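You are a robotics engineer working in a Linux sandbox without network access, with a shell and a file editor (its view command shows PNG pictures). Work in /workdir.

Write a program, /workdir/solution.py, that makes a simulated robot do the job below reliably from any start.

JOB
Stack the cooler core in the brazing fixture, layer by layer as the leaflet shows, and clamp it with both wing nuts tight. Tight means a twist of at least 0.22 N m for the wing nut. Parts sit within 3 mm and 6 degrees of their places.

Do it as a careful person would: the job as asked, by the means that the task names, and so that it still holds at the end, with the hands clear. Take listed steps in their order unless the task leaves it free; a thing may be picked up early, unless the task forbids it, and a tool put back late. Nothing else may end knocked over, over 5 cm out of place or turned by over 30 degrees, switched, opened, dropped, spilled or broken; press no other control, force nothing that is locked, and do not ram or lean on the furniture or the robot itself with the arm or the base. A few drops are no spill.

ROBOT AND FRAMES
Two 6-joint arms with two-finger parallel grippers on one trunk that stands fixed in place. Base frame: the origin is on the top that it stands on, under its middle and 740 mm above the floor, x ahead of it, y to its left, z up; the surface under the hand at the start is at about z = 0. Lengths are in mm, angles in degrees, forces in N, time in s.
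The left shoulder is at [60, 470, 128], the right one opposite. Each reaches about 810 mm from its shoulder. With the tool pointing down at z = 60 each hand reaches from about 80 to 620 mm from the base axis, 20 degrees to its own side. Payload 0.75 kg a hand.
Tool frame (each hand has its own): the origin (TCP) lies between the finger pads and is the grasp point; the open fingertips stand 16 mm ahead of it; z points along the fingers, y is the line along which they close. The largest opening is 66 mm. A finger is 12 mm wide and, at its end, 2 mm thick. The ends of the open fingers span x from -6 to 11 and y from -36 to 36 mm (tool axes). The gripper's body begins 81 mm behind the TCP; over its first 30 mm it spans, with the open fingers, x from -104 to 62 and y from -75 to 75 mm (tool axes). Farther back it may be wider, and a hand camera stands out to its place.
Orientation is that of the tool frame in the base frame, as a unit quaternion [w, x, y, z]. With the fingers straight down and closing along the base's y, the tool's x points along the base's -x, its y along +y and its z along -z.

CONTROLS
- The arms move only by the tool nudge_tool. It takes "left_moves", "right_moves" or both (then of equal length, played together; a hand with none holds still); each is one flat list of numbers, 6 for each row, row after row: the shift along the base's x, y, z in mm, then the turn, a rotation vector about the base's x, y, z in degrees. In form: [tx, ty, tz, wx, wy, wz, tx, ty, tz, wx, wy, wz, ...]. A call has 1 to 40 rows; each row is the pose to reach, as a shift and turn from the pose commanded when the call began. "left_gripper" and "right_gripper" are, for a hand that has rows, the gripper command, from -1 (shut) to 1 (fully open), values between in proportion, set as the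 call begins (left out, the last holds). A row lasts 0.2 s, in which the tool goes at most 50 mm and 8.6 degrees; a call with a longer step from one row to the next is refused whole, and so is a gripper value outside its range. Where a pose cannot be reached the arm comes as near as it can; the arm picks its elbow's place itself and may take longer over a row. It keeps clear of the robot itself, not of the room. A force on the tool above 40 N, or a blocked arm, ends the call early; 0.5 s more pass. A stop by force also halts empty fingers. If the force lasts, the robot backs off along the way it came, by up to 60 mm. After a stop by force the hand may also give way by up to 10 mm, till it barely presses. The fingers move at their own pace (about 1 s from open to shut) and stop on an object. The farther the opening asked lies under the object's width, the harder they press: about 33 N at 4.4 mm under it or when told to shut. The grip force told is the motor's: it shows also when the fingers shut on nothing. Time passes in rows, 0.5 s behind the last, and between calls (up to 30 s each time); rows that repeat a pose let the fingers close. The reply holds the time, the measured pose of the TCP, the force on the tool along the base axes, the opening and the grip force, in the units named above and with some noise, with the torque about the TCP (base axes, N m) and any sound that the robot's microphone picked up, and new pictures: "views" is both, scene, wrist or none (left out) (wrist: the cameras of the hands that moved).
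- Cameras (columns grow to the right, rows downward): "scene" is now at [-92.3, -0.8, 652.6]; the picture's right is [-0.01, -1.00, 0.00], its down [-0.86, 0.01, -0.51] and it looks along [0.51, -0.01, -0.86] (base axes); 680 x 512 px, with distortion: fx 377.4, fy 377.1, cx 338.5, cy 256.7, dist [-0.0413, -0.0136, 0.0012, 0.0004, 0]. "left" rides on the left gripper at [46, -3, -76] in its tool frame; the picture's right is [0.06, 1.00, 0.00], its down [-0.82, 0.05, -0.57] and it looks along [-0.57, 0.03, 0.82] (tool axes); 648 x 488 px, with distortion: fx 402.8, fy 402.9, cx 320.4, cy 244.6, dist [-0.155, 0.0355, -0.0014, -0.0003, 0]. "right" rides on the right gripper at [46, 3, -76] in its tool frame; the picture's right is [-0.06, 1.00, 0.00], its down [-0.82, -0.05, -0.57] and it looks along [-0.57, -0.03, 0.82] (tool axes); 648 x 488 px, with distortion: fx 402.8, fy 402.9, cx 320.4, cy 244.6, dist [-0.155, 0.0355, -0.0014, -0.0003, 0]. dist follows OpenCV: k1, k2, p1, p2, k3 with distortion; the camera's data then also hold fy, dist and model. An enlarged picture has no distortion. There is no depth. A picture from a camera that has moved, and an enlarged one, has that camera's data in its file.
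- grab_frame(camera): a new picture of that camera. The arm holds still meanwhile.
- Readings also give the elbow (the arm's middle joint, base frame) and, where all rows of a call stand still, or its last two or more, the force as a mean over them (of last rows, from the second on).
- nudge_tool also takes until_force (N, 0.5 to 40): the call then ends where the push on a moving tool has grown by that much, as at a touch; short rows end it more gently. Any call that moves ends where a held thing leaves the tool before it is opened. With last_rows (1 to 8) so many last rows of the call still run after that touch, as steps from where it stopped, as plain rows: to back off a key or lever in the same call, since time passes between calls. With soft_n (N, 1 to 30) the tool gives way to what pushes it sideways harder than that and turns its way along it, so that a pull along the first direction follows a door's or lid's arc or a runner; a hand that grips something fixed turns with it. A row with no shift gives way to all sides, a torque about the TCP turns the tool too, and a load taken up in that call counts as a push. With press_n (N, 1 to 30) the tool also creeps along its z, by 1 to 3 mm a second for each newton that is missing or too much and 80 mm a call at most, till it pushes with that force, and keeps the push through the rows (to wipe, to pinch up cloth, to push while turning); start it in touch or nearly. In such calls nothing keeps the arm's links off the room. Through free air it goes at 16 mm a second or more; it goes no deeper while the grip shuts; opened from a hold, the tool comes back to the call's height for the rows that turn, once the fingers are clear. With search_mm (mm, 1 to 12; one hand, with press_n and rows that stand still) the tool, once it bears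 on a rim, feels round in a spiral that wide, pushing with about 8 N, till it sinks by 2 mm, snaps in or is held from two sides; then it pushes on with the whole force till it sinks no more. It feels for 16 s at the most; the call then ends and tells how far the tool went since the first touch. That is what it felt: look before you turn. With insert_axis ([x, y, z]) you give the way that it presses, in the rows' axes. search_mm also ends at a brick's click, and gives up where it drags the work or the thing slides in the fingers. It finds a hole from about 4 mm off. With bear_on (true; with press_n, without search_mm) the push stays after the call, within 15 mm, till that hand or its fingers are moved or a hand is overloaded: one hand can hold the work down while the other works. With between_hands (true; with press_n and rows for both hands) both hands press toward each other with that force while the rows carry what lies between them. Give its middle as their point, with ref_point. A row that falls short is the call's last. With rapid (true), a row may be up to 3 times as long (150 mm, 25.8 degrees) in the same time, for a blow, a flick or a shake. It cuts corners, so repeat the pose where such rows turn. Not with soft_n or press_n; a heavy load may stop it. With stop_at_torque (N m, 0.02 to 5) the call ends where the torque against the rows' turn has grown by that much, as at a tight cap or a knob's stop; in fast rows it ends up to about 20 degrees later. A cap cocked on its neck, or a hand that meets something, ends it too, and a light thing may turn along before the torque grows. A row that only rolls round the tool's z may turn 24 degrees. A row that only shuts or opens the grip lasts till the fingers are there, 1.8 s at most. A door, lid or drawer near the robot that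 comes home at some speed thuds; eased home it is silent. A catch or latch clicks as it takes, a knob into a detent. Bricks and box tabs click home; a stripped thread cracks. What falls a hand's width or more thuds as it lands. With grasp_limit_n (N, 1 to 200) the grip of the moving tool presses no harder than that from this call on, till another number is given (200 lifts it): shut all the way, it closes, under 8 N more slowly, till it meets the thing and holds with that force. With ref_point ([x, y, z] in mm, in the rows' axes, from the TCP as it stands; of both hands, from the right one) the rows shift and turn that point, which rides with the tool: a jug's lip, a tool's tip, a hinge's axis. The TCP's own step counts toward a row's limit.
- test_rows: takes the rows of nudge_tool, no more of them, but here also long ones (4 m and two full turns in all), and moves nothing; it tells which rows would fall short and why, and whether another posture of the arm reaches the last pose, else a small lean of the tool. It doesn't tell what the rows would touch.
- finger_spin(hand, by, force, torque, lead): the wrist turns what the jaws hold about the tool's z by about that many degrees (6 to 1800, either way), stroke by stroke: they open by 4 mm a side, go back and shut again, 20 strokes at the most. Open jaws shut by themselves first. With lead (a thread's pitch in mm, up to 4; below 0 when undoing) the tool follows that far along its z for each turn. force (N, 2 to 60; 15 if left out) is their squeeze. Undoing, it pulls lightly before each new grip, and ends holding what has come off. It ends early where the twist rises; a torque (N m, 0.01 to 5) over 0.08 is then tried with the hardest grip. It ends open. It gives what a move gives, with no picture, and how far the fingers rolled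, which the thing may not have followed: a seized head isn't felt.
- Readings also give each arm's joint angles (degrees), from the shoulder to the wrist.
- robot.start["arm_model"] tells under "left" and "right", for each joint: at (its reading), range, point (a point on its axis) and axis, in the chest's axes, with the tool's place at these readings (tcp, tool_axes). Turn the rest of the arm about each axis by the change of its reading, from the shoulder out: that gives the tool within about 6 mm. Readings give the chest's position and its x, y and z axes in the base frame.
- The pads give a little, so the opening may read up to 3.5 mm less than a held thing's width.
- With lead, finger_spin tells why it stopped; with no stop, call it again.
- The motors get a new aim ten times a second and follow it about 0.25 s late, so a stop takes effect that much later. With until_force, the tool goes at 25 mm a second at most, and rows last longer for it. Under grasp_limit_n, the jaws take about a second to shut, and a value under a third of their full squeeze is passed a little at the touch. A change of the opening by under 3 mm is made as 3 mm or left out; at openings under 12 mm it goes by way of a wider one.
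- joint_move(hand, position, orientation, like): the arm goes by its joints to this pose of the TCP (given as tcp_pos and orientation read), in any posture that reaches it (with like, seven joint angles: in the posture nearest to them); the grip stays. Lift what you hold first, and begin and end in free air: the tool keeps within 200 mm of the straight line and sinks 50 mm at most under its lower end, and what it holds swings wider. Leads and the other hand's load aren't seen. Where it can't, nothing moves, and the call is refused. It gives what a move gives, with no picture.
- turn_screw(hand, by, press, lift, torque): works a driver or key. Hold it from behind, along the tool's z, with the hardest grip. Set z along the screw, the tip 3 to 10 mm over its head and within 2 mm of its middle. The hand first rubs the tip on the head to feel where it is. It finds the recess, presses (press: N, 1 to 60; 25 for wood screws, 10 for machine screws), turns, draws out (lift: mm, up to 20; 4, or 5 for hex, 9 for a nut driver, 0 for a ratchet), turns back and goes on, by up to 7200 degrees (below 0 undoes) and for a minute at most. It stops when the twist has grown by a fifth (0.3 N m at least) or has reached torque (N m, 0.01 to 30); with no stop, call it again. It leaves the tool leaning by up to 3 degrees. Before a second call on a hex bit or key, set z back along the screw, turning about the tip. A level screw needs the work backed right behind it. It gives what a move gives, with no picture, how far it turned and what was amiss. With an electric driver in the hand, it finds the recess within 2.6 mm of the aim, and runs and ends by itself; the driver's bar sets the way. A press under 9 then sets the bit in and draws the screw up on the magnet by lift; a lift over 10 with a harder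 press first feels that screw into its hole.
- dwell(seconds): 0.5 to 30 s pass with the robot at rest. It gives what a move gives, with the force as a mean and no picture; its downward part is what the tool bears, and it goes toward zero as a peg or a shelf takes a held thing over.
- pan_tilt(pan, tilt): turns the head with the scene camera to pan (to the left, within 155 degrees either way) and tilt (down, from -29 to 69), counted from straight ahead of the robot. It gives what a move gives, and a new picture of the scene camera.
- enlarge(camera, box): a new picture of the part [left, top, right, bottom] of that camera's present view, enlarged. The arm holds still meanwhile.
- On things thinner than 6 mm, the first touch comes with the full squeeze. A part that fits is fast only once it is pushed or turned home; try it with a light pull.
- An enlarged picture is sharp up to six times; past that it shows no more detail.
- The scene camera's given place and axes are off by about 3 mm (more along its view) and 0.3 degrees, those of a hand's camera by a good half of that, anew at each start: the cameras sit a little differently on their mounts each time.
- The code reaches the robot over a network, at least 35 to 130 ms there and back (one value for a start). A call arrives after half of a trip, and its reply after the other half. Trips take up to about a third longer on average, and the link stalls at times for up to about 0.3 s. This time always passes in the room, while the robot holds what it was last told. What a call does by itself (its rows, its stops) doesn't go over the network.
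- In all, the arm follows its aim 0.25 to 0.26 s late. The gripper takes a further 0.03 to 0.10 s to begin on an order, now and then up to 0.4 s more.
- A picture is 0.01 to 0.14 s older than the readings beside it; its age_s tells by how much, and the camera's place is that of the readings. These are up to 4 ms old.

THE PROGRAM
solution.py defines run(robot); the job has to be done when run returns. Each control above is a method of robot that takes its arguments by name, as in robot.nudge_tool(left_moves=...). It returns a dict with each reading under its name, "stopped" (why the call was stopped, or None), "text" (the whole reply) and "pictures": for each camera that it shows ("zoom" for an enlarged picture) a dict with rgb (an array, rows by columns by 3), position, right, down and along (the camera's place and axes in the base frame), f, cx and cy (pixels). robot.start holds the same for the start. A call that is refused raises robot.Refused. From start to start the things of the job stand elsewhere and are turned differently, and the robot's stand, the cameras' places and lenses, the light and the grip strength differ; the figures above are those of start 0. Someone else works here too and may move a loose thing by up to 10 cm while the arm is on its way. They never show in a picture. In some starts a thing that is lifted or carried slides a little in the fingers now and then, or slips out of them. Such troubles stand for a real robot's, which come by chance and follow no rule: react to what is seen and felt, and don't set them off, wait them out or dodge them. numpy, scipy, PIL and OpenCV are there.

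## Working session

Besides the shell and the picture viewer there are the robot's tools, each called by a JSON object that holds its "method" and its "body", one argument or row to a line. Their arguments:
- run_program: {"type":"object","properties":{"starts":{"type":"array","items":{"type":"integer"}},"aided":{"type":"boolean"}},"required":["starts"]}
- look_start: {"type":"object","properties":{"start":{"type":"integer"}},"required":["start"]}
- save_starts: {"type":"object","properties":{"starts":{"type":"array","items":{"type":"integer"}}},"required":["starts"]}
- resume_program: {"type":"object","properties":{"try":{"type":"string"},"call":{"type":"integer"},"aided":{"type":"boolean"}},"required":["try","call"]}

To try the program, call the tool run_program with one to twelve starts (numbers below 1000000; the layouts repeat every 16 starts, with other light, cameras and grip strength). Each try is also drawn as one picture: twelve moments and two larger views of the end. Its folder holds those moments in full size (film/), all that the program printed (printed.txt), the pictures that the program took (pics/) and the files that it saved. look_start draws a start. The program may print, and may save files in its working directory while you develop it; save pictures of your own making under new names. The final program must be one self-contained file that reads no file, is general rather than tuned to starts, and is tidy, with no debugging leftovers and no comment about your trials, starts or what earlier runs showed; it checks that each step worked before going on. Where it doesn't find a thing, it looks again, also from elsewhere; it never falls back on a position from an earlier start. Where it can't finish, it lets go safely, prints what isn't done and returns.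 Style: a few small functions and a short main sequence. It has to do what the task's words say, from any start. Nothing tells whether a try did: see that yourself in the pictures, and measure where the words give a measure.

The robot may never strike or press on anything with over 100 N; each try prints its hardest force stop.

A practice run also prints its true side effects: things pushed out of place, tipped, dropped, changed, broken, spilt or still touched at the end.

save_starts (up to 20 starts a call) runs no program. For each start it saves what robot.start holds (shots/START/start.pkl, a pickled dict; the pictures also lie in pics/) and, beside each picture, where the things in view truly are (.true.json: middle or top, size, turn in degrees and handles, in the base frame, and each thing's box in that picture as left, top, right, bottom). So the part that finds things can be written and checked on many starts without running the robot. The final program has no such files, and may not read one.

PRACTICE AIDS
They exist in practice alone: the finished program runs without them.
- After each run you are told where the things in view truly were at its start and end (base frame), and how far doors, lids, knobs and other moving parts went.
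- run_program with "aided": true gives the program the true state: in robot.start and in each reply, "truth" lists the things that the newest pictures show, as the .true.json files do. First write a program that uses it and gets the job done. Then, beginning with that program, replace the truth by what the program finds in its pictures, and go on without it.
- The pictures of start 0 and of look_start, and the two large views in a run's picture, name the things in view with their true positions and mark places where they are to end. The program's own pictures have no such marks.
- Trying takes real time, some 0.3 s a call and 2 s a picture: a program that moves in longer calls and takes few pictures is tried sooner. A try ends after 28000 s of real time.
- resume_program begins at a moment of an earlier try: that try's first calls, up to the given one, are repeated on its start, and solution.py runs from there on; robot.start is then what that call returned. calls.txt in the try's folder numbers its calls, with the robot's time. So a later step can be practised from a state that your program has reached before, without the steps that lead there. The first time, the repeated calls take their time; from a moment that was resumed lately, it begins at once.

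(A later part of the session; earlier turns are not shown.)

```bash
cd /workdir; cat src/70_handling.py src/80_nuts.py src/90_main.py
```

```text
# ---------------------------------------------------------------- taking, carrying and leaving things

def approach(bench, arm, pose):
    """Brings a hand to travelling height near a pose, with the other arm out of the way."""
    for other in bench.arms:
        if other is not arm:
            other.park()
    arm.travel(bench.hover(arm, pose))


def lower(arm, goal, pace=8, within=2, **options):
    """Goes down to a pose, bearing down a little harder whenever it falls short."""
    push = 0
    for _ in range(4):
        arm.glide(goal, pace, push=push, **options)
        short = arm.pose[2, 3] - goal[2, 3]
        push += short / -(arm.chain.motion(arm.joints)[1][2] @ arm.sag(arm.joints))
        if short < within or push > 8:
            break
    if short > within + 1.5:
        raise Trouble(f'the {arm.hand} hand met something {short:.0f} mm too early')


def rise(bench, arm, height):
    """Goes straight up as far as the arm reaches, to that height at most, and then to travelling height."""
    for lift in np.arange(height - arm.pose[2, 3], 3, -5):
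        if arm.joints_for(raised(arm.pose, lift), arm.joints) is not None:
            arm.glide(raised(arm.pose, lift), 15)
            break
    arm.glide(bench.hover(arm, arm.pose))
    if arm.halted:
        arm.jump(arm.aim)


def look_at(bench, arm, thing, hold):
    """Brings the open hand close over a thing, and gives the thing as the hand's camera sees it."""
    approach(bench, arm, raised(thing.pose @ hold.pose, LOOK_HEIGHT))
    arm.take_bearings(bench.landmarks())
    seen, others = Thing(thing.kind, thing.pose), [other for other in bench.things if other is not thing]
    for _ in range(3):
        aimed = seen.pose
        lower(arm, raised(aimed @ hold.pose, LOOK_HEIGHT), 25, 6, **arm.jaws(FULL_GAP))
        if locate(arm.picture(), seen, spread(4, 4, 1 if thing.sure else 3, 0.3, 0.3, 3), others) is None:
            raise Trouble(f'the {thing.kind} is not where it was')
        if np.abs(step_between(aimed, seen.pose)[[0, 1, 5]]).max() < 4:
            break
    return seen


def sort_plates(bench):
    """Tells the thick plates from the thin sheets by how high their tops lie on the rack."""
    plates, tops = [thing for thing in bench.things if not thing.sure], []
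    for plate in plates:
        _, arm, hold, plate.pose, _ = bench.plan(plate, plate.pose, plate.pose, LOOK_HEIGHT)
        if arm is None:
            raise Trouble('no arm reaches one of the plates')
        seen = look_at(bench, arm, plate, hold)
        tops.append(seen.pose[2, 3] + seen.size[2])
        plate.pose = flat(*seen.pose[:2, 3], RACK_TOP, yaw_of(seen.pose))
        rise(bench, arm, 0)
    for kind, k in zip(sorted(plate.kind for plate in plates), np.argsort(tops)[::-1]):
        plates[k].kind, plates[k].sure = kind, True


def take(bench, arm, thing, hold):
    """Grips a thing and lifts it."""
    seen = look_at(bench, arm, thing, hold)
    goal = seen.pose @ hold.pose
    arm.glide(raised(goal, 18), **arm.jaws(hold.opening))
    lower(arm, goal)
    arm.trim(goal, 1, 3, push=0)
    arm.set_gap(0, grasp_limit_n=GRIPS[thing.kind][1])
    if not -6 < arm.gap - hold.width < 2:
        raise Trouble(f'the jaws closed to {arm.gap:.0f} mm on the {thing.kind}')
    arm.held, arm.grip = thing, inverse(arm.pose) @ seen.pose
    arm.grip[1, 3] = inverse(hold.pose)[1, 3]
    rise(bench, arm, goal[2, 3] + LOOK_HEIGHT)


def check_grip(arm):
    """Measures by the hand's camera how the held thing sits in the fingers. Gives the view and the doubt left."""
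    thing, view = arm.held, arm.picture()
    thing.pose = arm.pose @ arm.grip
    doubt = locate(view, thing, spread(3, 1, 2, 0.7, 3, 0.7), must_tell=[int(thing.size[0] > 100)])
    if doubt is None:
        raise Trouble(f'the {thing.kind} does not show between the fingers')
    arm.grip = inverse(arm.pose) @ thing.pose
    return view, doubt


def check_aim(bench, arm):
    """Measures the held thing against the fixture: a long one from the head, a short one from the hand."""
    view, doubt = check_grip(arm)
    thing, error = arm.held, spread([0.8] * 3, [0.15] * 3)
    if thing.size[0] > 100:
        locate(arm.hide_in(bench.close_up()), thing, doubt + error)
    else:
        seen = Thing('fixture', bench.fixture.pose)
        locate(view, seen, error, [thing, *bench.stack()])
        thing.pose = bench.fixture.pose @ inverse(seen.pose) @ thing.pose
    if thing.kind == 'narrow fin':
        thing.pose = frame(-arm.grip[1, 3] * arm.pose[:3, 1]) @ thing.pose
    arm.grip = inverse(arm.pose) @ thing.pose


def let_go(bench, arm, height):
    """Opens the fingers a little and draws the hand away upward."""
    arm.held.pose = arm.pose @ arm.grip
    arm.set_gap(arm.gap + 11)
    arm.held = None
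    rise(bench, arm, height)


def set_down(bench, arm, spot):
    """Leaves the held thing on the table or the rack."""
    thing, goal = arm.held, spot @ inverse(arm.grip)
    approach(bench, arm, raised(goal, LOOK_HEIGHT))
    lower(arm, raised(goal, LOOK_HEIGHT), 25, 6)
    lower(arm, goal)
    let_go(bench, arm, goal[2, 3] + LOOK_HEIGHT)
    thing.pose = flat(*thing.pose[:2, 3], spot[2, 3], yaw_of(thing.pose))


def fetch(bench, kind, goal, clearance):
    """Takes the handiest thing of a kind in a grip that suits the goal, by way of a free spot if no arm reaches both.

    Gives the arm, and the goal turned the way round that suits it.
    """
    if not bench.loose(kind):
        raise Trouble(f'no {kind} is to be seen')
    plans = [(*bench.plan(thing, thing.pose, goal, clearance), thing, False) for thing in bench.loose(kind)]
    if min(plan[0] for plan in plans) > 5 and kind != 'thin sheet':
        for thing in bench.loose(kind):
            for spot in bench.free_spots(thing)[:40:5]:
                cost, *rest = bench.plan(thing, thing.pose, spot, LOOK_HEIGHT, rough=True)
                plans.append((cost + 4 + bench.plan(thing, spot, goal, clearance)[0], *rest, thing, True))
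    cost, arm, hold, start, end, thing, relay = min(plans, key=lambda plan: plan[0])
    if cost == np.inf:
        raise Trouble(f'no arm can bring the {kind} to its place')
    thing.pose = thing.home = start
    take(bench, arm, thing, hold)
    if not relay:
        return arm, end
    set_down(bench, arm, end)
    return fetch(bench, kind, goal, clearance)


# ---------------------------------------------------------------- the stack

def plain(kind):
    return [(kind, [(0, 0, 3), (0, 0, 0)])]


def fin_layer(fin, bar, axis, place):
    """One bar, the fin slid up to it, and the other bar let down along the studs or pins into the room that is left."""
    def way(*points):
        return [(*np.multiply(axis, along), height) for along, height in points]
    return [(bar, way((place - 0.5, 3), (place - 0.5, 0))),
            (fin, way((-5.6, 2), (3.5, 1))),
            (bar, way((1.2 - place, 14), (-1.5 - place, 13), (-1.5 - place, 0)))]


WIDE, NARROW = fin_layer('wide fin', 'short bar', (1, 0), 75), fin_layer('narrow fin', 'long bar', (0, 1), 22)
LAYERS = [plain('thick plate'), WIDE, plain('thin sheet'), NARROW, plain('thin sheet'), WIDE, plain('thick plate'),
          plain('graphite block'), plain('pressure bar')]


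def line_up(bench, arm, pose):
    """Brings the held thing to a pose just over the studs, and makes sure by the cameras that it is there."""
    approach(bench, arm, pose @ inverse(arm.grip))
    check_grip(arm)
    arm.reach(pose @ inverse(arm.grip))
    for _ in range(3):
        check_aim(bench, arm)
        error = step_between(pose, arm.pose @ arm.grip)
        arm.trim(pose @ inverse(arm.grip))
        if np.abs(error[[0, 1, 5]] * (1, 1, 1.5)).max() < 1.2:
            return
    raise Trouble(f'the {arm.held.kind} does not come to rest over its place')


def in_place(bench, arm, thing):
    """Checks by the head camera that a part lies where it should."""
    seen = Thing(thing.kind, thing.pose)
    screens = [other for other in bench.stack() if other is not thing] + [bench.fixture]
    if locate(arm.hide_in(bench.close_up()), seen, spread(2, 2, 1, 1, 1, 1.5), screens) is None:
        return False
    error = np.abs(step_between(thing.pose, seen.pose))
    if thing.kind in CRESTS:
        error[CRESTS[thing.kind][0]] = 0
    return (error < (2.5, 2.5, 2.5, 4, 3, 4)).all()


def stack_part(bench, kind, way, level, crowded):
    """Brings a part and lowers it, along points of the fixture's frame, onto the layer whose top is at that level."""
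    x, y, _ = way[0]
    planned = bench.fixture.pose @ flat(x, y, level + 4 - min(GRIPS[kind][0], 0))
    arm, entry = fetch(bench, kind, planned, STUD_TOP + 1 - level)
    thing, turn = arm.held, inverse(planned) @ entry
    line_up(bench, arm, raised(entry, STUD_TOP + 1 - level))
    tips = apply(inverse(arm.grip), FINGER[[0, 4]])[:, 2].min()
    lowest = max(0, 0.7 + 10 * crowded - tips)
    poses = [bench.fixture.pose @ flat(x, y, level + max(z, lowest)) @ turn @ inverse(arm.grip) for x, y, z in way]
    lower(arm, poses[0])
    if 'bar' in kind or 'fin' in kind:
        arm.trim(poses[0], 1, 2, push=0)
    for pose in poses[1:]:
        lower(arm, pose, 3)
    let_go(bench, arm, STUD_TOP + 25)
    x, y, _ = way[-1]
    thing.pose = bench.fixture.pose @ flat(np.clip(x, -75, 75) * ('bar' in kind), y * ('bar' in kind), level)
    if not in_place(bench, arm, thing):
        raise Trouble(f'the {kind} does not lie in its place')
    thing.stacked = True


# ---------------------------------------------------------------- the wing nuts

THREAD_TOP, TIGHT = 81.0, 0.36  # mm, N m
STROKE_END, STROKE, WING_LEAD = 150, 215, 45  # a finger's edge meets a wing this far past the middle between the two
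CLEAR_GAP, DRIVING_GAP = 54, 19.5


def start_nut(bench, x):
    """Lets a wing nut down over a stud's plain tip and turns it into the thread."""
    arm, entry = fetch(bench, 'wing nut', bench.fixture.pose @ flat(x, 0, THREAD_TOP, 90), 20)
    if arm.need(entry @ inverse(arm.grip))[SPIN] * arm.chain.sense > 12:
        entry = entry @ HALF_TURN
    line_up(bench, arm, raised(entry, STUD_TOP + 5 - THREAD_TOP))
    lower(arm, raised(entry, -2) @ inverse(arm.grip), 3, 4)
    arm.spin_to(min(arm.spin + 180, 165), 15)
    nut = arm.held
    nut.stacked = True
    let_go(bench, arm, 0)
    nut.pose = flat(*entry[:3, 3], yaw_of(nut.pose))


def between_wings(arm, nut, level):
    """The pose, and the wrist's angle, with the fingers midway between a nut's wings and a stroke ahead of them."""
    pose = pointing_down(*nut.pose[:2, 3], level + 5 + TIP[2], yaw_of(nut.pose) + 90)
    first, spin = STROKE_END - STROKE - 20, (arm.chain.solve(pose) - arm.errors[:6])[SPIN] * arm.chain.sense
    start = first + (spin - first) % 180
    return pose @ flat(yaw=start - spin), start


def is_down(arm, nut, level):
    """Looks how a nut's wings stand, and tells whether it is down on the pressure bar."""
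    seen, guesses = Thing(nut.kind, nut.pose), [nut.pose @ flat(yaw=yaw) for yaw in range(0, 180, 30)]
    if locate(arm.picture(), seen, spread(1, 1, 3, 0.3, 0.3, 10), guesses=guesses) is None:
        raise Trouble('a wing nut does not show on its stud')
    nut.pose = flat(*nut.pose[:2, 3], seen.pose[2, 3], yaw_of(seen.pose))
    return seen.pose[2, 3] < level + 4.5


def drive_wings(arm, nut, level, snug):
    """Pushes the wings round with the fingers' edges, in small steps once the nut is snug. Tells if it got tight."""
    tight, twists = False, [0]
    for _ in range(18):
        pose, start = between_wings(arm, nut, level)
        arm.spin_to(start, 22, **arm.jaws(CLEAR_GAP))
        arm.trim(pose, 1.6, push=0)
        snug = snug or arm.spin_to(STROKE_END, 14, stop_at_torque=0.12, **arm.jaws(DRIVING_GAP))
        while snug and not tight and arm.spin < STROKE_END + 10:
            stopped = arm.spin_to(arm.spin + 8, 2, stop_at_torque=0.25, **arm.jaws(DRIVING_GAP))
            twists.append(arm.reply[f'{arm.hand}_torque'][2])
            tight = 'torque' in (stopped or '') or np.mean(twists[-2:]) > TIGHT
        nut.pose = flat(*nut.pose[:3, 3], yaw_of(arm.pose) + 90 + WING_LEAD)
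        if tight:
            break
    arm.spin_to(arm.spin - WING_LEAD, 10, **arm.jaws(CLEAR_GAP))
    return tight


def tighten_nut(bench, x, level):
    """Screws a stud's nut down till it is tight, and sees that it then sits on the pressure bar."""
    stud = apply(bench.fixture.pose, (x, 0, level))
    nut = min((t for t in bench.stack() if t.kind == 'wing nut'), key=lambda t: np.linalg.norm(t.pose[:3, 3] - stud))
    arm = min(bench.arms, key=lambda arm: arm.stretch(nut.pose @ DOWN))
    pose, _ = between_wings(arm, nut, level)
    approach(bench, arm, raised(pose, LOOK_HEIGHT))
    lower(arm, raised(pose, LOOK_HEIGHT), 25, 6, **arm.jaws(CLEAR_GAP))
    lower(arm, pose)
    if not drive_wings(arm, nut, level, snug=is_down(arm, nut, level)):
        raise Trouble('a wing nut does not get tight')
    if not is_down(arm, nut, level):
        raise Trouble('a wing nut is stuck above the pressure bar')
    rise(bench, arm, STUD_TOP + 40)


# ---------------------------------------------------------------- the job

def recover(bench):
    """Draws both hands back, lays down what one still holds, and maps the table anew."""
    for arm in bench.arms:
        if arm.held and arm.gap < 3:
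            arm.held = None
        if arm.held is None:
            arm.set_gap(arm.gap + 11 if arm.gap > 3 else 0)
        if arm.pose[2, 3] < TRAVEL_HEIGHT - 10 or arm.halted:
            rise(bench, arm, STUD_TOP + 25)
        if arm.held:
            set_down(bench, arm, arm.held.home)
    bench.survey()


def persist(bench, step, *details):
    """Tries a step till it works, with a new look at the table after each failure."""
    for left in range(3, -1, -1):
        try:
            return step(bench, *details)
        except Trouble as trouble:
            if not left:
                raise
            print(f'Trying again: {trouble}.')
            recover(bench)


def job():
    """The steps in their order, each with its name."""
    yield 'sort the plates', sort_plates
    level = BASE_TOP
    for number, layer in enumerate(LAYERS, 1):
        for count, (kind, way) in enumerate(layer):
            yield f'lay a {kind} in layer {number}', stack_part, kind, way, level, layer is NARROW and count > 0
        level += SIZES[kind][2]
    for name, x in (('right', STUD_X), ('left', -STUD_X)):
        yield f'put the {name} wing nut on', start_nut, x
        yield f'tighten the {name} wing nut', tighten_nut, x, level
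    yield 'check the right wing nut again', tighten_nut, STUD_X, level


def run(robot):
    steps, bench = list(job()), None
    try:
        bench = Bench(robot)
        while steps:
            persist(bench, *steps[0][1:])
            steps.pop(0)
        for arm in bench.arms:
            arm.park()
        print('The core is stacked and both wing nuts are tight.')
    except Trouble as trouble:
        print(f'Giving up: {trouble}. Not done: {"; ".join(step[0] for step in steps)}.')
```

```bash
cd /workdir; cat dev/dbg.py; cat dev/x8.py; cat dev/m.py; cat dev/build.py; cat dev/ed.py; cat dev/e9.py
```

```text
import pickle as _pk, time as _tm, traceback as _tb, sys as _sys
np.set_printoptions(precision=1,suppress=True,linewidth=200)
_LOG=[]; _N=[0]; _B=[None]; _OUT=[]
def _p(*a):
    _OUT.append(' '.join(map(str,a)))
    with open('trace.txt','a') as f: f.write(_OUT[-1]+'\n')
def _strip(r):
    r=dict(r)
    if 'pictures' in r: r['pictures']={c:{k:(cv2.imencode('.jpg',v,[1,97,cv2.IMWRITE_JPEG_SAMPLING_FACTOR,cv2.IMWRITE_JPEG_SAMPLING_FACTOR_444])[1] if k=='rgb' else v) for k,v in p.items()} for c,p in r['pictures'].items()}
    return r
class _Rec:
    def __init__(s,robot): s.r=robot; s.start=robot.start; s.Refused=robot.Refused; _LOG.append(('start',{},_strip(robot.start),{}))
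    def __getattr__(s,n):
        def f(**k):
            try: r=getattr(s.r,n)(**k)
            except s.Refused as e: _LOG.append((n,k,{'refused':str(e)},{})); _p('REFUSED',n,e); raise
            _LOG.append((n,k,_strip(r),{}))
            extra=[l for l in r.get('text','').split('\n') if l and 'joints allow' not in l and not l.startswith(('time','left_','right_','chest','head pan','pictures','Pictures')) and n not in('enlarge','grab_frame','pan_tilt')]
            if r.get('stopped') or extra: _p('  @%d'%(len(_LOG)-1),n,'stopped:',r.get('stopped'),'|'.join(extra)[:300])
            return r
        return f
def _draw(view,scene,x,spacing=6):
    im=view.image.copy(); im=np.clip(255*(im/255)**.7,0,255); im[view.open==0]*=(1,.8,.8); im=im.astype(np.uint8)
    p,n,_,o=expected_edges(view,scene,x,spacing)
    if len(p):
        e,c=view.nearest_edges(p,n,2)
        for u,ee,cc in zip(p,e,c): cv2.circle(im,tuple(np.round(u*16).astype(int)),11,(0,255,0) if abs(ee)<1.2 and cc>.4 else (255,0,0),-1,cv2.LINE_AA,4)
    return im
_fit0=Fit.__init__
def _fit(self,shots,prior,*a,**k):
    _fit0(self,shots,prior,*a,**k)
    f=_sys._getframe(1); who=f.f_code.co_name
    if who in('sharpen','level') or (who=='fitted' and f.f_back.f_locals.get('guesses') and self.quality()<.6): return
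    if who=='fitted': f=f.f_back; who=f.f_back.f_code.co_name+('/head' if shots[0][0].size[0]>660 else '/hand')+' '+f.f_locals['thing'].kind
    _N[0]+=1
    _p('  fit %d @%d %s q %.2f/%d s %.2f x'%(_N[0],len(_LOG)-1,who,self.quality(),len(self.owner),self.support([0,1])),self.x)
    cv2.imwrite('fit%03d.jpg'%_N[0],np.hstack([cv2.resize(_draw(v,s,self.x),(648,488)) for v,s in shots])[:,:,::-1],[1,85])
Fit.__init__=_fit
def _traced(owner,name,before=None,after=None):
    fn=globals()[name] if owner is None else getattr(owner,name)
    def g(*a,**k):
        if before: before(*a,**k)
        r=fn(*a,**k)
        if after: after(r,*a,**k)
        return r
    if owner is None: globals()[name]=g
    else: setattr(owner,name,g)
def _at(): return '@%d t%.0f'%(len(_LOG)-1,[l[2]['time'] for l in _LOG if 'time' in l[2]][-1])
def _save(b,tag):
    D=dict(things=[dict(t.__dict__) for t in b.things],arms=[{k:(b.things.index(v) if k=='held' and v is not None else v) for k,v in a.__dict__.items() if k not in('robot','chain','reply')} for a in b.arms],
      rest={k:v for k,v in b.__dict__.items() if k not in('things','arms','head','fixture','unknown','room','robot')},unknown=b.unknown.astype(np.uint8),room=np.minimum(b.room,255).astype(np.uint8),corr=b.head.correction,whole={k:v for k,v in b.head.whole.__dict__.items() if k not in('image','open')},start=_LOG[0][2])
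    import zlib; open('state_%s_%d.z'%(tag,len(_LOG)-1),'wb').write(zlib.compress(_pk.dumps(D),1))
def _restore(robot,D):
    from types import SimpleNamespace as NS
    b=Bench.__new__(Bench); b.__dict__.update(D['rest']); b.robot=robot; b.things=[]
    for d in D['things']: t=Thing(d['kind'],d['pose']); t.__dict__.update(d); b.things.append(t)
    b.fixture=[t for t in b.things if t.kind=='fixture'][0]; b.unknown=D['unknown'].astype(np.float32); b.room=D['room'].astype(np.float32); b.arms=[]
    for d in D['arms']:
        a=Arm.__new__(Arm); a.__dict__.update(d); a.robot=robot; a.chain=Chain(D['start']['arm_model'][a.hand],D['start']['chest position']); a.held=None if a.held is None else b.things[a.held]; b.arms.append(a)
    b.head=Head.__new__(Head); b.head.robot=robot; b.head.correction=D['corr']; b.head.whole=View.__new__(View); b.head.whole.__dict__.update(D['whole']); _B[0]=b
    return b
def _tip(arm,goal): return row_between(goal@frame(TIP),arm.pose@frame(TIP))
_traced(Bench,'survey',lambda b,*a:_B.__setitem__(0,b),lambda r,b,*a:_p('survey',_at(),'missing',missing(b.things)))
_traced(None,'stack_part',lambda b,kind,*a,**k:(_p('==',kind,_at()),_save(b,kind.replace(' ',''))))
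_traced(None,'take',lambda b,arm,t,h:_p(' take',arm.hand,t.kind,t.pose[:3,3],'yaw %.0f hold'%yaw_of(t.pose),(h.pose@frame(TIP))[:3,3],'lean %.0f'%np.degrees(np.arccos(-h.pose[2,2])),_at()),lambda r,b,arm,t,h:_p(' took gap',arm.gap,'force',arm.reply[arm.hand+'_grasp_force'],_at()))
_traced(None,'look_at',None,lambda r,b,arm,t,h:_p('  top %.1f'%(r.pose[2,3]+r.size[2])))
_traced(None,'lower',None,lambda r,arm,goal,*a,**k:_p('  lower z%.0f'%(goal@frame(TIP))[2,3],_tip(arm,goal),'@%d'%(len(_LOG)-1)))
_traced(Arm,'trim',None,lambda r,arm,goal,*a,**k:_p('  trim z%.0f'%(goal@frame(TIP))[2,3],_tip(arm,goal),'@%d'%(len(_LOG)-1)))
def _tr(b): _p('TROUBLE',_at(),_sys.exc_info()[1]); _save(b,'trouble')
_traced(None,'recover',_tr)
_traced(None,'start_nut',lambda b,*a,**k:(_p('== nut',_at()),_save(b,'nut')))
_traced(None,'tighten_nut',lambda b,*a,**k:(_p('== tighten',_at()),_save(b,'tighten')))
_traced(None,'is_down',None,lambda r,arm,nut,l:_p('  nut z %.1f'%nut.pose[2,3]))
_traced(None,'in_place',None,lambda r,*a:_p('  in_place',r))
def _st(r,arm,spin,pace,**k):
    if pace<20: _p('  spin %.0f/%.0f Tz %.2f gap %.1f'%(arm.spin,spin,arm.reply[arm.hand+'_torque'][2],arm.gap),arm.pose[:3,3],'@%d'%(len(_LOG)-1))
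_traced(Arm,'spin_to',None,_st)
def _wrap(fn):
    def run(robot):
        t=_tm.time()
        try: fn(_Rec(robot))
        except Exception: _p(_tb.format_exc()); print(_tb.format_exc()[-600:])
        finally:
            _pk.dump(_LOG,open('log.pkl','wb')); print('calls',len(_LOG),'real %.0f s'%(_tm.time()-t))
            if _B[0] is not None: _save(_B[0],'end')
    return run
def _load(f):
    import zlib,glob
    return _pk.loads(zlib.decompress(open(glob.glob('/workdir/runs/'+f)[0],'rb').read()))
def _exp(robot):
    bench=_restore(robot,_load('016_start7/state_end_*.z'))
    for a in bench.arms: a.read(robot.start)
    for step in list(job())[-5:]: persist(bench,*step[1:])
    for arm in bench.arms: arm.park()
run=_wrap(_exp)
import sys,glob
from u import *
d=sorted(glob.glob('/workdir/runs/%s*'%sys.argv[1]))[0]
ims=[]
for a in sys.argv[2:]:
    if a[0]=='p':
        f=glob.glob(d+'/pics/%03d_*.png'%int(a[1:]))[0]; im=cv2.imread(f); ims.append(cv2.resize(np.clip(255*(im/255)**.7,0,255).astype(np.uint8),(648,488)))
    else: ims.append(cv2.imread(d+'/fit%03d.jpg'%int(a)))
mont(ims,min(len(ims),2 if len(ims)<5 else 3),rgb=False,scale=1 if len(ims)<5 else .75)
import glob,sys
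src=''.join(open(f).read() for f in sorted(glob.glob('/workdir/src/*.py')))
open('/workdir/dev/sol.py','w').write(src)
if len(sys.argv)>1:
    extra=''.join('\n\n'+open('/workdir/dev/'+n+'.py').read() for n in sys.argv[1:] if n!='final')
    open('/workdir/solution.py','w').write(src.rstrip()+'\n'+extra)
print(src.count('\n'),'lines')
def sub(fn,a,b):
    import glob
    fn=glob.glob('/workdir/src/%s*.py'%fn)[0] if not fn.endswith('.py') else fn
    s=open(fn).read(); assert s.count(a)==1,(fn,a,s.count(a)); open(fn,'w').write(s.replace(a,b))
from d import *
import zlib
def state(run,tag):
    f=sorted(glob.glob('/workdir/runs/%s*/state_%s*.z'%(run,tag)),key=lambda f:int(f.split('_')[-1][:-2]))[0]
    return pickle.loads(zlib.decompress(open(f,'rb').read()))
if __name__=='__main__':
  ims=[]
  for run in('011_start7','011_start0'):
    L=load(run); D=state(run,'thick')
    Z=[View(pic(r['pictures']['zoom'])) for n,k,r,_ in L if n=='enlarge'][:10]
    for v in Z: v.pose=D['corr']@v.pose
    top=TopView(Z[:6])
    for v in Z[6:]:
        t=min([t for t in D['things'] if t['kind'] in ON_RACK],key=lambda t:np.linalg.norm(v.pixels(apply(inverse(v.pose),t['pose'][:3,3]))-(340,256)))
        place=(*t['pose'][:2,3],yaw_of(t['pose'])); out=[]
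        for k in ON_RACK:
            u=Thing(k,top.settle(k,place)); out.append(sharpen([v],u))
            if run[-1]=='7': ims.append(draw(v,lambda x:[(u.shape,inverse(v.pose)@u.pose,1)],np.zeros(1),spacing=9)[130:380])
        print(run,np.round(place),t['kind'],out)
  mont(ims,2)
```

```bash
cd /workdir; ls runs/028_start34 | head -80; grep -n TROUBLE runs/028_start3*/trace.txt
```

```text
calls.txt
film
film.png
fit001.jpg
fit002.jpg
fit003.jpg
fit004.jpg
fit005.jpg
fit006.jpg
fit007.jpg
fit008.jpg
fit009.jpg
fit010.jpg
fit011.jpg
fit012.jpg
fit013.jpg
fit014.jpg
fit015.jpg
fit016.jpg
fit017.jpg
fit018.jpg
fit019.jpg
fit020.jpg
fit021.jpg
fit022.jpg
fit023.jpg
fit024.jpg
fit025.jpg
fit026.jpg
fit027.jpg
fit028.jpg
fit029.jpg
fit030.jpg
fit031.jpg
fit032.jpg
fit033.jpg
fit034.jpg
fit035.jpg
fit036.jpg
fit037.jpg
fit038.jpg
fit039.jpg
fit040.jpg
fit041.jpg
fit042.jpg
fit043.jpg
fit044.jpg
fit045.jpg
fit046.jpg
fit047.jpg
fit048.jpg
fit049.jpg
fit050.jpg
fit051.jpg
fit052.jpg
fit053.jpg
fit054.jpg
fit055.jpg
fit056.jpg
fit057.jpg
fit058.jpg
fit059.jpg
fit060.jpg
fit061.jpg
fit062.jpg
fit063.jpg
fit064.jpg
fit065.jpg
fit066.jpg
fit067.jpg
fit068.jpg
fit069.jpg
fit070.jpg
fit071.jpg
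log.pkl
pics
printed.txt
solution.py
state_end_310.z
state_shortbar_101.z
runs/028_start32/trace.txt:57:TROUBLE @109 t225 the short bar is not where it was
runs/028_start32/trace.txt:64:TROUBLE @127 t253 the short bar is not where it was
runs/028_start32/trace.txt:147:TROUBLE @254 t503 the long bar is not where it was
runs/028_start32/trace.txt:278:TROUBLE @464 t911 the right arm does not reach [170. -10. 140.]
runs/028_start32/trace.txt:291:TROUBLE @492 t965 the right arm does not reach [170.  -9. 140.]
runs/028_start32/trace.txt:304:TROUBLE @526 t1028 the right arm does not reach [170.  -9. 140.]
runs/028_start32/trace.txt:383:TROUBLE @673 t1322 the left arm was stopped: stopped in row 6 (left hand): the arm was blocked; the commanded pose is now the measured one
runs/028_start33/trace.txt:207:TROUBLE @332 t689 the right arm was stopped: stopped in row 6 (right hand): the held thing left the tool; the commanded pose is now the measured one
runs/028_start34/trace.txt:90:TROUBLE @169 t344 the wide fin does not come to rest over its place
runs/028_start34/trace.txt:114:TROUBLE @216 t423 the wide fin does not come to rest over its place
runs/028_start34/trace.txt:138:TROUBLE @260 t497 the wide fin does not come to rest over its place
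runs/028_start35/trace.txt:93:TROUBLE @176 t380 the short bar is not where it was
runs/028_start35/trace.txt:172:TROUBLE @309 t634 the narrow fin does not come to rest over its place
runs/028_start35/trace.txt:196:TROUBLE @355 t708 the narrow fin does not come to rest over its place
runs/028_start35/trace.txt:222:TROUBLE @405 t787 the narrow fin does not come to rest over its place
runs/028_start36/trace.txt:69:TROUBLE @130 t276 the short bar does not lie in its place
runs/028_start36/trace.txt:85:TROUBLE @164 t336 the left hand met something 5 mm too early
runs/028_start36/trace.txt:103:TROUBLE @204 t413 the left hand met something 5 mm too early
runs/028_start37/trace.txt:144:TROUBLE @241 t490 the long bar is not where it was
runs/028_start37/trace.txt:185:TROUBLE @310 t605 the narrow fin does not come to rest over its place
runs/028_start37/trace.txt:211:TROUBLE @367 t701 the narrow fin does not come to rest over its place
runs/028_start37/trace.txt:256:TROUBLE @452 t861 the long bar does not lie in its place
runs/028_start37/trace.txt:259:TROUBLE @463 t874 no long bar is to be seen
runs/028_start37/trace.txt:262:TROUBLE @471 t878 no long bar is to be seen
```

```bash
cd /workdir; sed -n 38,140p runs/028_start34/trace.txt | cut -c1-170
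```

```text
  top 15.6
  lower z9 [ 0.4  1.  -0.6  0.1 -0.1  0.3] @78
  trim z9 [ 0.1  0.5 -0.6  0.  -0.   0.3] @79
 took gap 53.3 force 32.5 @82 t177
  fit 26 @86 check_grip/hand thick plate q 1.00/145 s 0.99 x [-0.4  0.   0.2 -0.  -0.9  0.2]
  trim z97 [ 0.1  0.5 -0.2 -0.3 -0.2 -0. ] @88
  fit 27 @89 check_grip/hand thick plate q 0.99/146 s 0.96 x [ 0. -0. -0.  0.  0. -0.]
  fit 28 @90 check_aim/head thick plate q 0.99/167 s 0.96 x [ 1.   0.5 -0.1 -0.4  0.3 -0.1]
  trim z98 [ 0.  -0.5  0.7 -0.   0.3  0. ] @94
  lower z13 [-0.5  0.3  0.9  0.2 -0.   0.2] @96
  lower z13 [ 0.6  0.3  1.5  0.1 -0.1  0. ] @97
  fit 29 @101 in_place/head thick plate q 0.95/214 s 0.93 x [-0.6  1.1 -0.3 -1.4  0.   0. ]
  in_place True
== short bar @101 t212
 take right short bar [ 287.7 -403.1    0. ] yaw 139 hold [0.  0.  1.5] lean 0 @101 t212
  fit 30 @105 take_bearings q 0.91/276 s 0.84 x [ 0.1  0.3  0.1 -0.   0.   0. ]
  lower z32 [-0.4  0.2  1.3  0.1 -0.1  0.4] @106
  fit 31 @107 look_at/hand short bar q 0.63/87 s 0.51 x [0.3 0.1 0.  0.  0.  0.4]
  top 10.0
  lower z2 [-0.5 -0.3  0.  -0.1 -0.1  0.2] @109
  trim z2 [-0.5 -0.3  0.  -0.1 -0.1  0.2] @109
 took gap 52.9 force 22.9 @112 t240
  fit 32 @116 check_grip/hand short bar q 0.74/80 s 0.00 x [ 0.6  0.  -0.5  0.1 -1.5 -0.1]
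  trim z100 [ 0.4  0.2 -0.7 -0.  -0.1  0.1] @118
  fit 33 @119 check_grip/hand short bar q 0.76/80 s 0.00 x [ 0.3  0.  -0.7  0.  -0.  -0. ]
  fit 34 @119 check_aim/hand fixture q 0.90/145 s 0.88 x [-1.5 -0.  -0.1  0.  -0.   0. ]
  trim z101 [ 0.3  0.2 -0.7  0.5 -0.2 -0. ] @123
  lower z23 [-1.9 -2.  -1.5 -0.5  0.3  0. ] @124
  trim z23 [ 0.4  0.3  1.6  0.3 -0.5 -0. ] @125
  lower z20 [ 0.3 -0.1 -0.1  0.1 -0.   0. ] @126
  fit 35 @130 in_place/head short bar q 0.89/83 s 0.59 x [-0.7  1.   0.1 -0.1  0.1  0. ]
  in_place True
== wide fin @130 t278
 take left wide fin [ 92.  115.1   0. ] yaw 9 hold [0.  0.  1.5] lean 0 @130 t278
  fit 36 @136 take_bearings q 0.95/162 s 0.92 x [0.4 0.  0.2 0.2 0.1 0. ]
  lower z32 [-0.5  1.3  0.4  0.2  0.  -0.2] @137
  fit 37 @138 look_at/hand wide fin q 0.91/115 s 0.88 x [ 1.3  0.2 -0.2 -0.  -0.1  0. ]
  top 9.8
  lower z1 [0.1 0.1 0.3 0.2 0.1 0.3] @140
  trim z1 [0.1 0.1 0.3 0.2 0.1 0.3] @140
 took gap 53.3 force 10.3 @143 t307
  fit 38 @146 check_grip/hand wide fin q 0.69/126 s 0.60 x [-0.3  0.  -0.2 -0.2  0.  -0.2]
  trim z100 [ 0.1  0.3  0.3 -0.   0.2  0.1] @151
  fit 39 @152 check_grip/hand wide fin q 0.67/126 s 0.61 x [-0.  -0.  -0.  -0.1 -0.1 -0. ]
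  fit 40 @153 check_aim/head wide fin q 0.75/151 s 0.67 x [-1.   0.2  0.5 -0.  -0.2 -0. ]
  trim z100 [ 0.3 -0.8 -0.1 -0.3 -0.9  0. ] @157
  fit 41 @158 check_grip/hand wide fin q 0.57/126 s 0.53 x [-2.   3.8  1.2  0.1  1.9  0.2]
  fit 42 @159 check_aim/head wide fin q 0.48/147 s 0.29 x [-0.3 -0.6 -0.1  0.  -0.2 -0. ]
  trim z99 [ 0.8 -0.2  0.  -0.1 -0.8  0. ] @163
  fit 43 @164 check_grip/hand wide fin q 0.77/125 s 0.73 x [ 0.5  1.2 -0.8 -0.  -0.3  0.1]
  fit 44 @165 check_aim/head wide fin q 0.62/147 s 0.45 x [-0.6 -0.2 -0.3  0.  -0.2  0. ]
  trim z100 [ 0.2  0.4  2.6  0.4 -0.1 -0. ] @169
TROUBLE @169 t344 the wide fin does not come to rest over its place
  lower z32 [ 0.7 -0.5  0.1 -0.2  0.  -0.1] @173
  lower z2 [-0.7 -0.3  1.  -0.1 -0.1  0.2] @174
survey @187 t373 missing []
== wide fin @187 t373
 take left wide fin [322.4 274.4   0. ] yaw 95 hold [0.  0.  1.5] lean 0 @187 t373
  fit 45 @190 take_bearings q 0.99/62 s 0.97 x [ 0.3  0.3 -0.1 -0.   0.1  0.1]
  lower z32 [ 1.  -0.6  1.1  0.1 -0.3 -0.2] @191
  fit 46 @192 look_at/hand wide fin q 0.99/115 s 0.99 x [ 0.  -1.   0.5 -0.  -0.  -0.2]
  top 10.5
  lower z2 [ 0.8 -0.1  1.3 -0.  -0.2 -0.4] @194
  trim z2 [ 0.8 -0.1  1.3 -0.  -0.2 -0.4] @194
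 took gap 53.3 force 9.4 @197 t395
  fit 47 @201 check_grip/hand wide fin q 0.74/127 s 0.64 x [ 0.4  0.   0.2 -0.2  0.5 -0. ]
  trim z101 [-0.  -0.4 -0.6 -0.4  0.1 -0.1] @203
  fit 48 @204 check_grip/hand wide fin q 0.74/126 s 0.66 x [ 0.6 -0.  -0.  -0.1  0.1 -0. ]
  fit 49 @205 check_aim/head wide fin q 0.72/151 s 0.64 x [-0.8  0.1  0.4 -0.1 -0.4  0.1]
  trim z100 [-0.2 -0.2 -0.  -0.3 -1.  -0. ] @207
  fit 50 @208 check_grip/hand wide fin q 0.71/126 s 0.66 x [-0.8  4.   0.   0.   1.7 -0. ]
  fit 51 @209 check_aim/head wide fin q 0.40/145 s 0.34 x [ 1.4  0.6  0.4 -0.1  0.3  0. ]
  trim z100 [ 0.2  0.3 -0.4 -0.1  0.6 -0. ] @213
  fit 52 @214 check_grip/hand wide fin q 0.69/121 s 0.60 x [ 2.3  0.1 -0.4  0.  -1.9  0. ]
  fit 53 @215 check_aim/head wide fin q 0.72/151 s 0.64 x [-1.1  0.2  0.3  0.1 -0.  -0.1]
  trim z100 [-0.2  0.1  1.1  0.6 -0.8 -0. ] @216
TROUBLE @216 t423 the wide fin does not come to rest over its place
  lower z32 [ 1.7 -0.1  1.3 -0.2 -0.3 -0. ] @221
  lower z2 [ 0.4 -0.9  1.5 -0.3 -0.1 -0.3] @222
survey @235 t456 missing []
== wide fin @235 t456
 take left wide fin [ 89.4 118.5   0. ] yaw 9 hold [0.  0.  1.5] lean 0 @235 t456
  fit 54 @238 take_bearings q 0.93/160 s 0.90 x [ 0.   0.1  0.2  0.1  0.  -0. ]
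  lower z32 [ 0.2  0.2  1.1  0.  -0.1  0.1] @239
  fit 55 @240 look_at/hand wide fin q 0.82/114 s 0.80 x [ 0.6  0.4 -0.  -0.  -0.   0.1]
  top 10.0
  lower z1 [-0.4  0.6 -0.4  0.1  0.2  0.2] @242
  trim z1 [-0.4  0.6 -0.4  0.1  0.2  0.2] @242
 took gap 53.3 force 9.6 @245 t479
  fit 56 @248 check_grip/hand wide fin q 0.72/123 s 0.59 x [-1.8 -0.  -0.3 -0.1  0.4 -0.1]
  trim z100 [ 0.5  0.1  0.7 -0.   0.  -0.1] @249
  fit 57 @250 check_grip/hand wide fin q 0.73/124 s 0.63 x [-1.2 -0.  -0.  -0.1 -0.  -0. ]
  fit 58 @251 check_aim/head wide fin q 0.76/149 s 0.68 x [-1.1  0.1  0.4  0.  -0.5  0.1]
  trim z99 [-0.1 -0.2 -0.3 -0.2  0.3  0.1] @253
  fit 59 @254 check_grip/hand wide fin q 0.72/125 s 0.68 x [-0.9  4.4  0.1  0.   1.5  0.1]
  fit 60 @255 check_aim/head wide fin q 0.40/146 s 0.26 x [ 2.9  0.4 -0.1 -0.   0.8  0. ]
  trim z99 [-0.   0.1  0.1  0.7 -0.2  0.1] @257
  fit 61 @258 check_grip/hand wide fin q 0.65/124 s 0.56 x [ 2.2  0.1 -0.3  0.  -1.7 -0. ]
  fit 62 @259 check_aim/head wide fin q 0.76/145 s 0.69 x [-1.1  0.   0.3  0.  -0.1 -0.1]
  trim z99 [-0.2 -0.3  1.1 -0.4  0.1  0.1] @260
TROUBLE @260 t497 the wide fin does not come to rest over its place
  lower z31 [-0.1  0.8 -1.5  0.1  0.1 -0. ] @264
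  lower z1 [ 0.4 -0.1  0.3  0.   0.1 -0.1] @265
```

```bash
cd /workdir/dev; python3 m.py 028_start34 39 40 41 42
```

```text
(no output)
```

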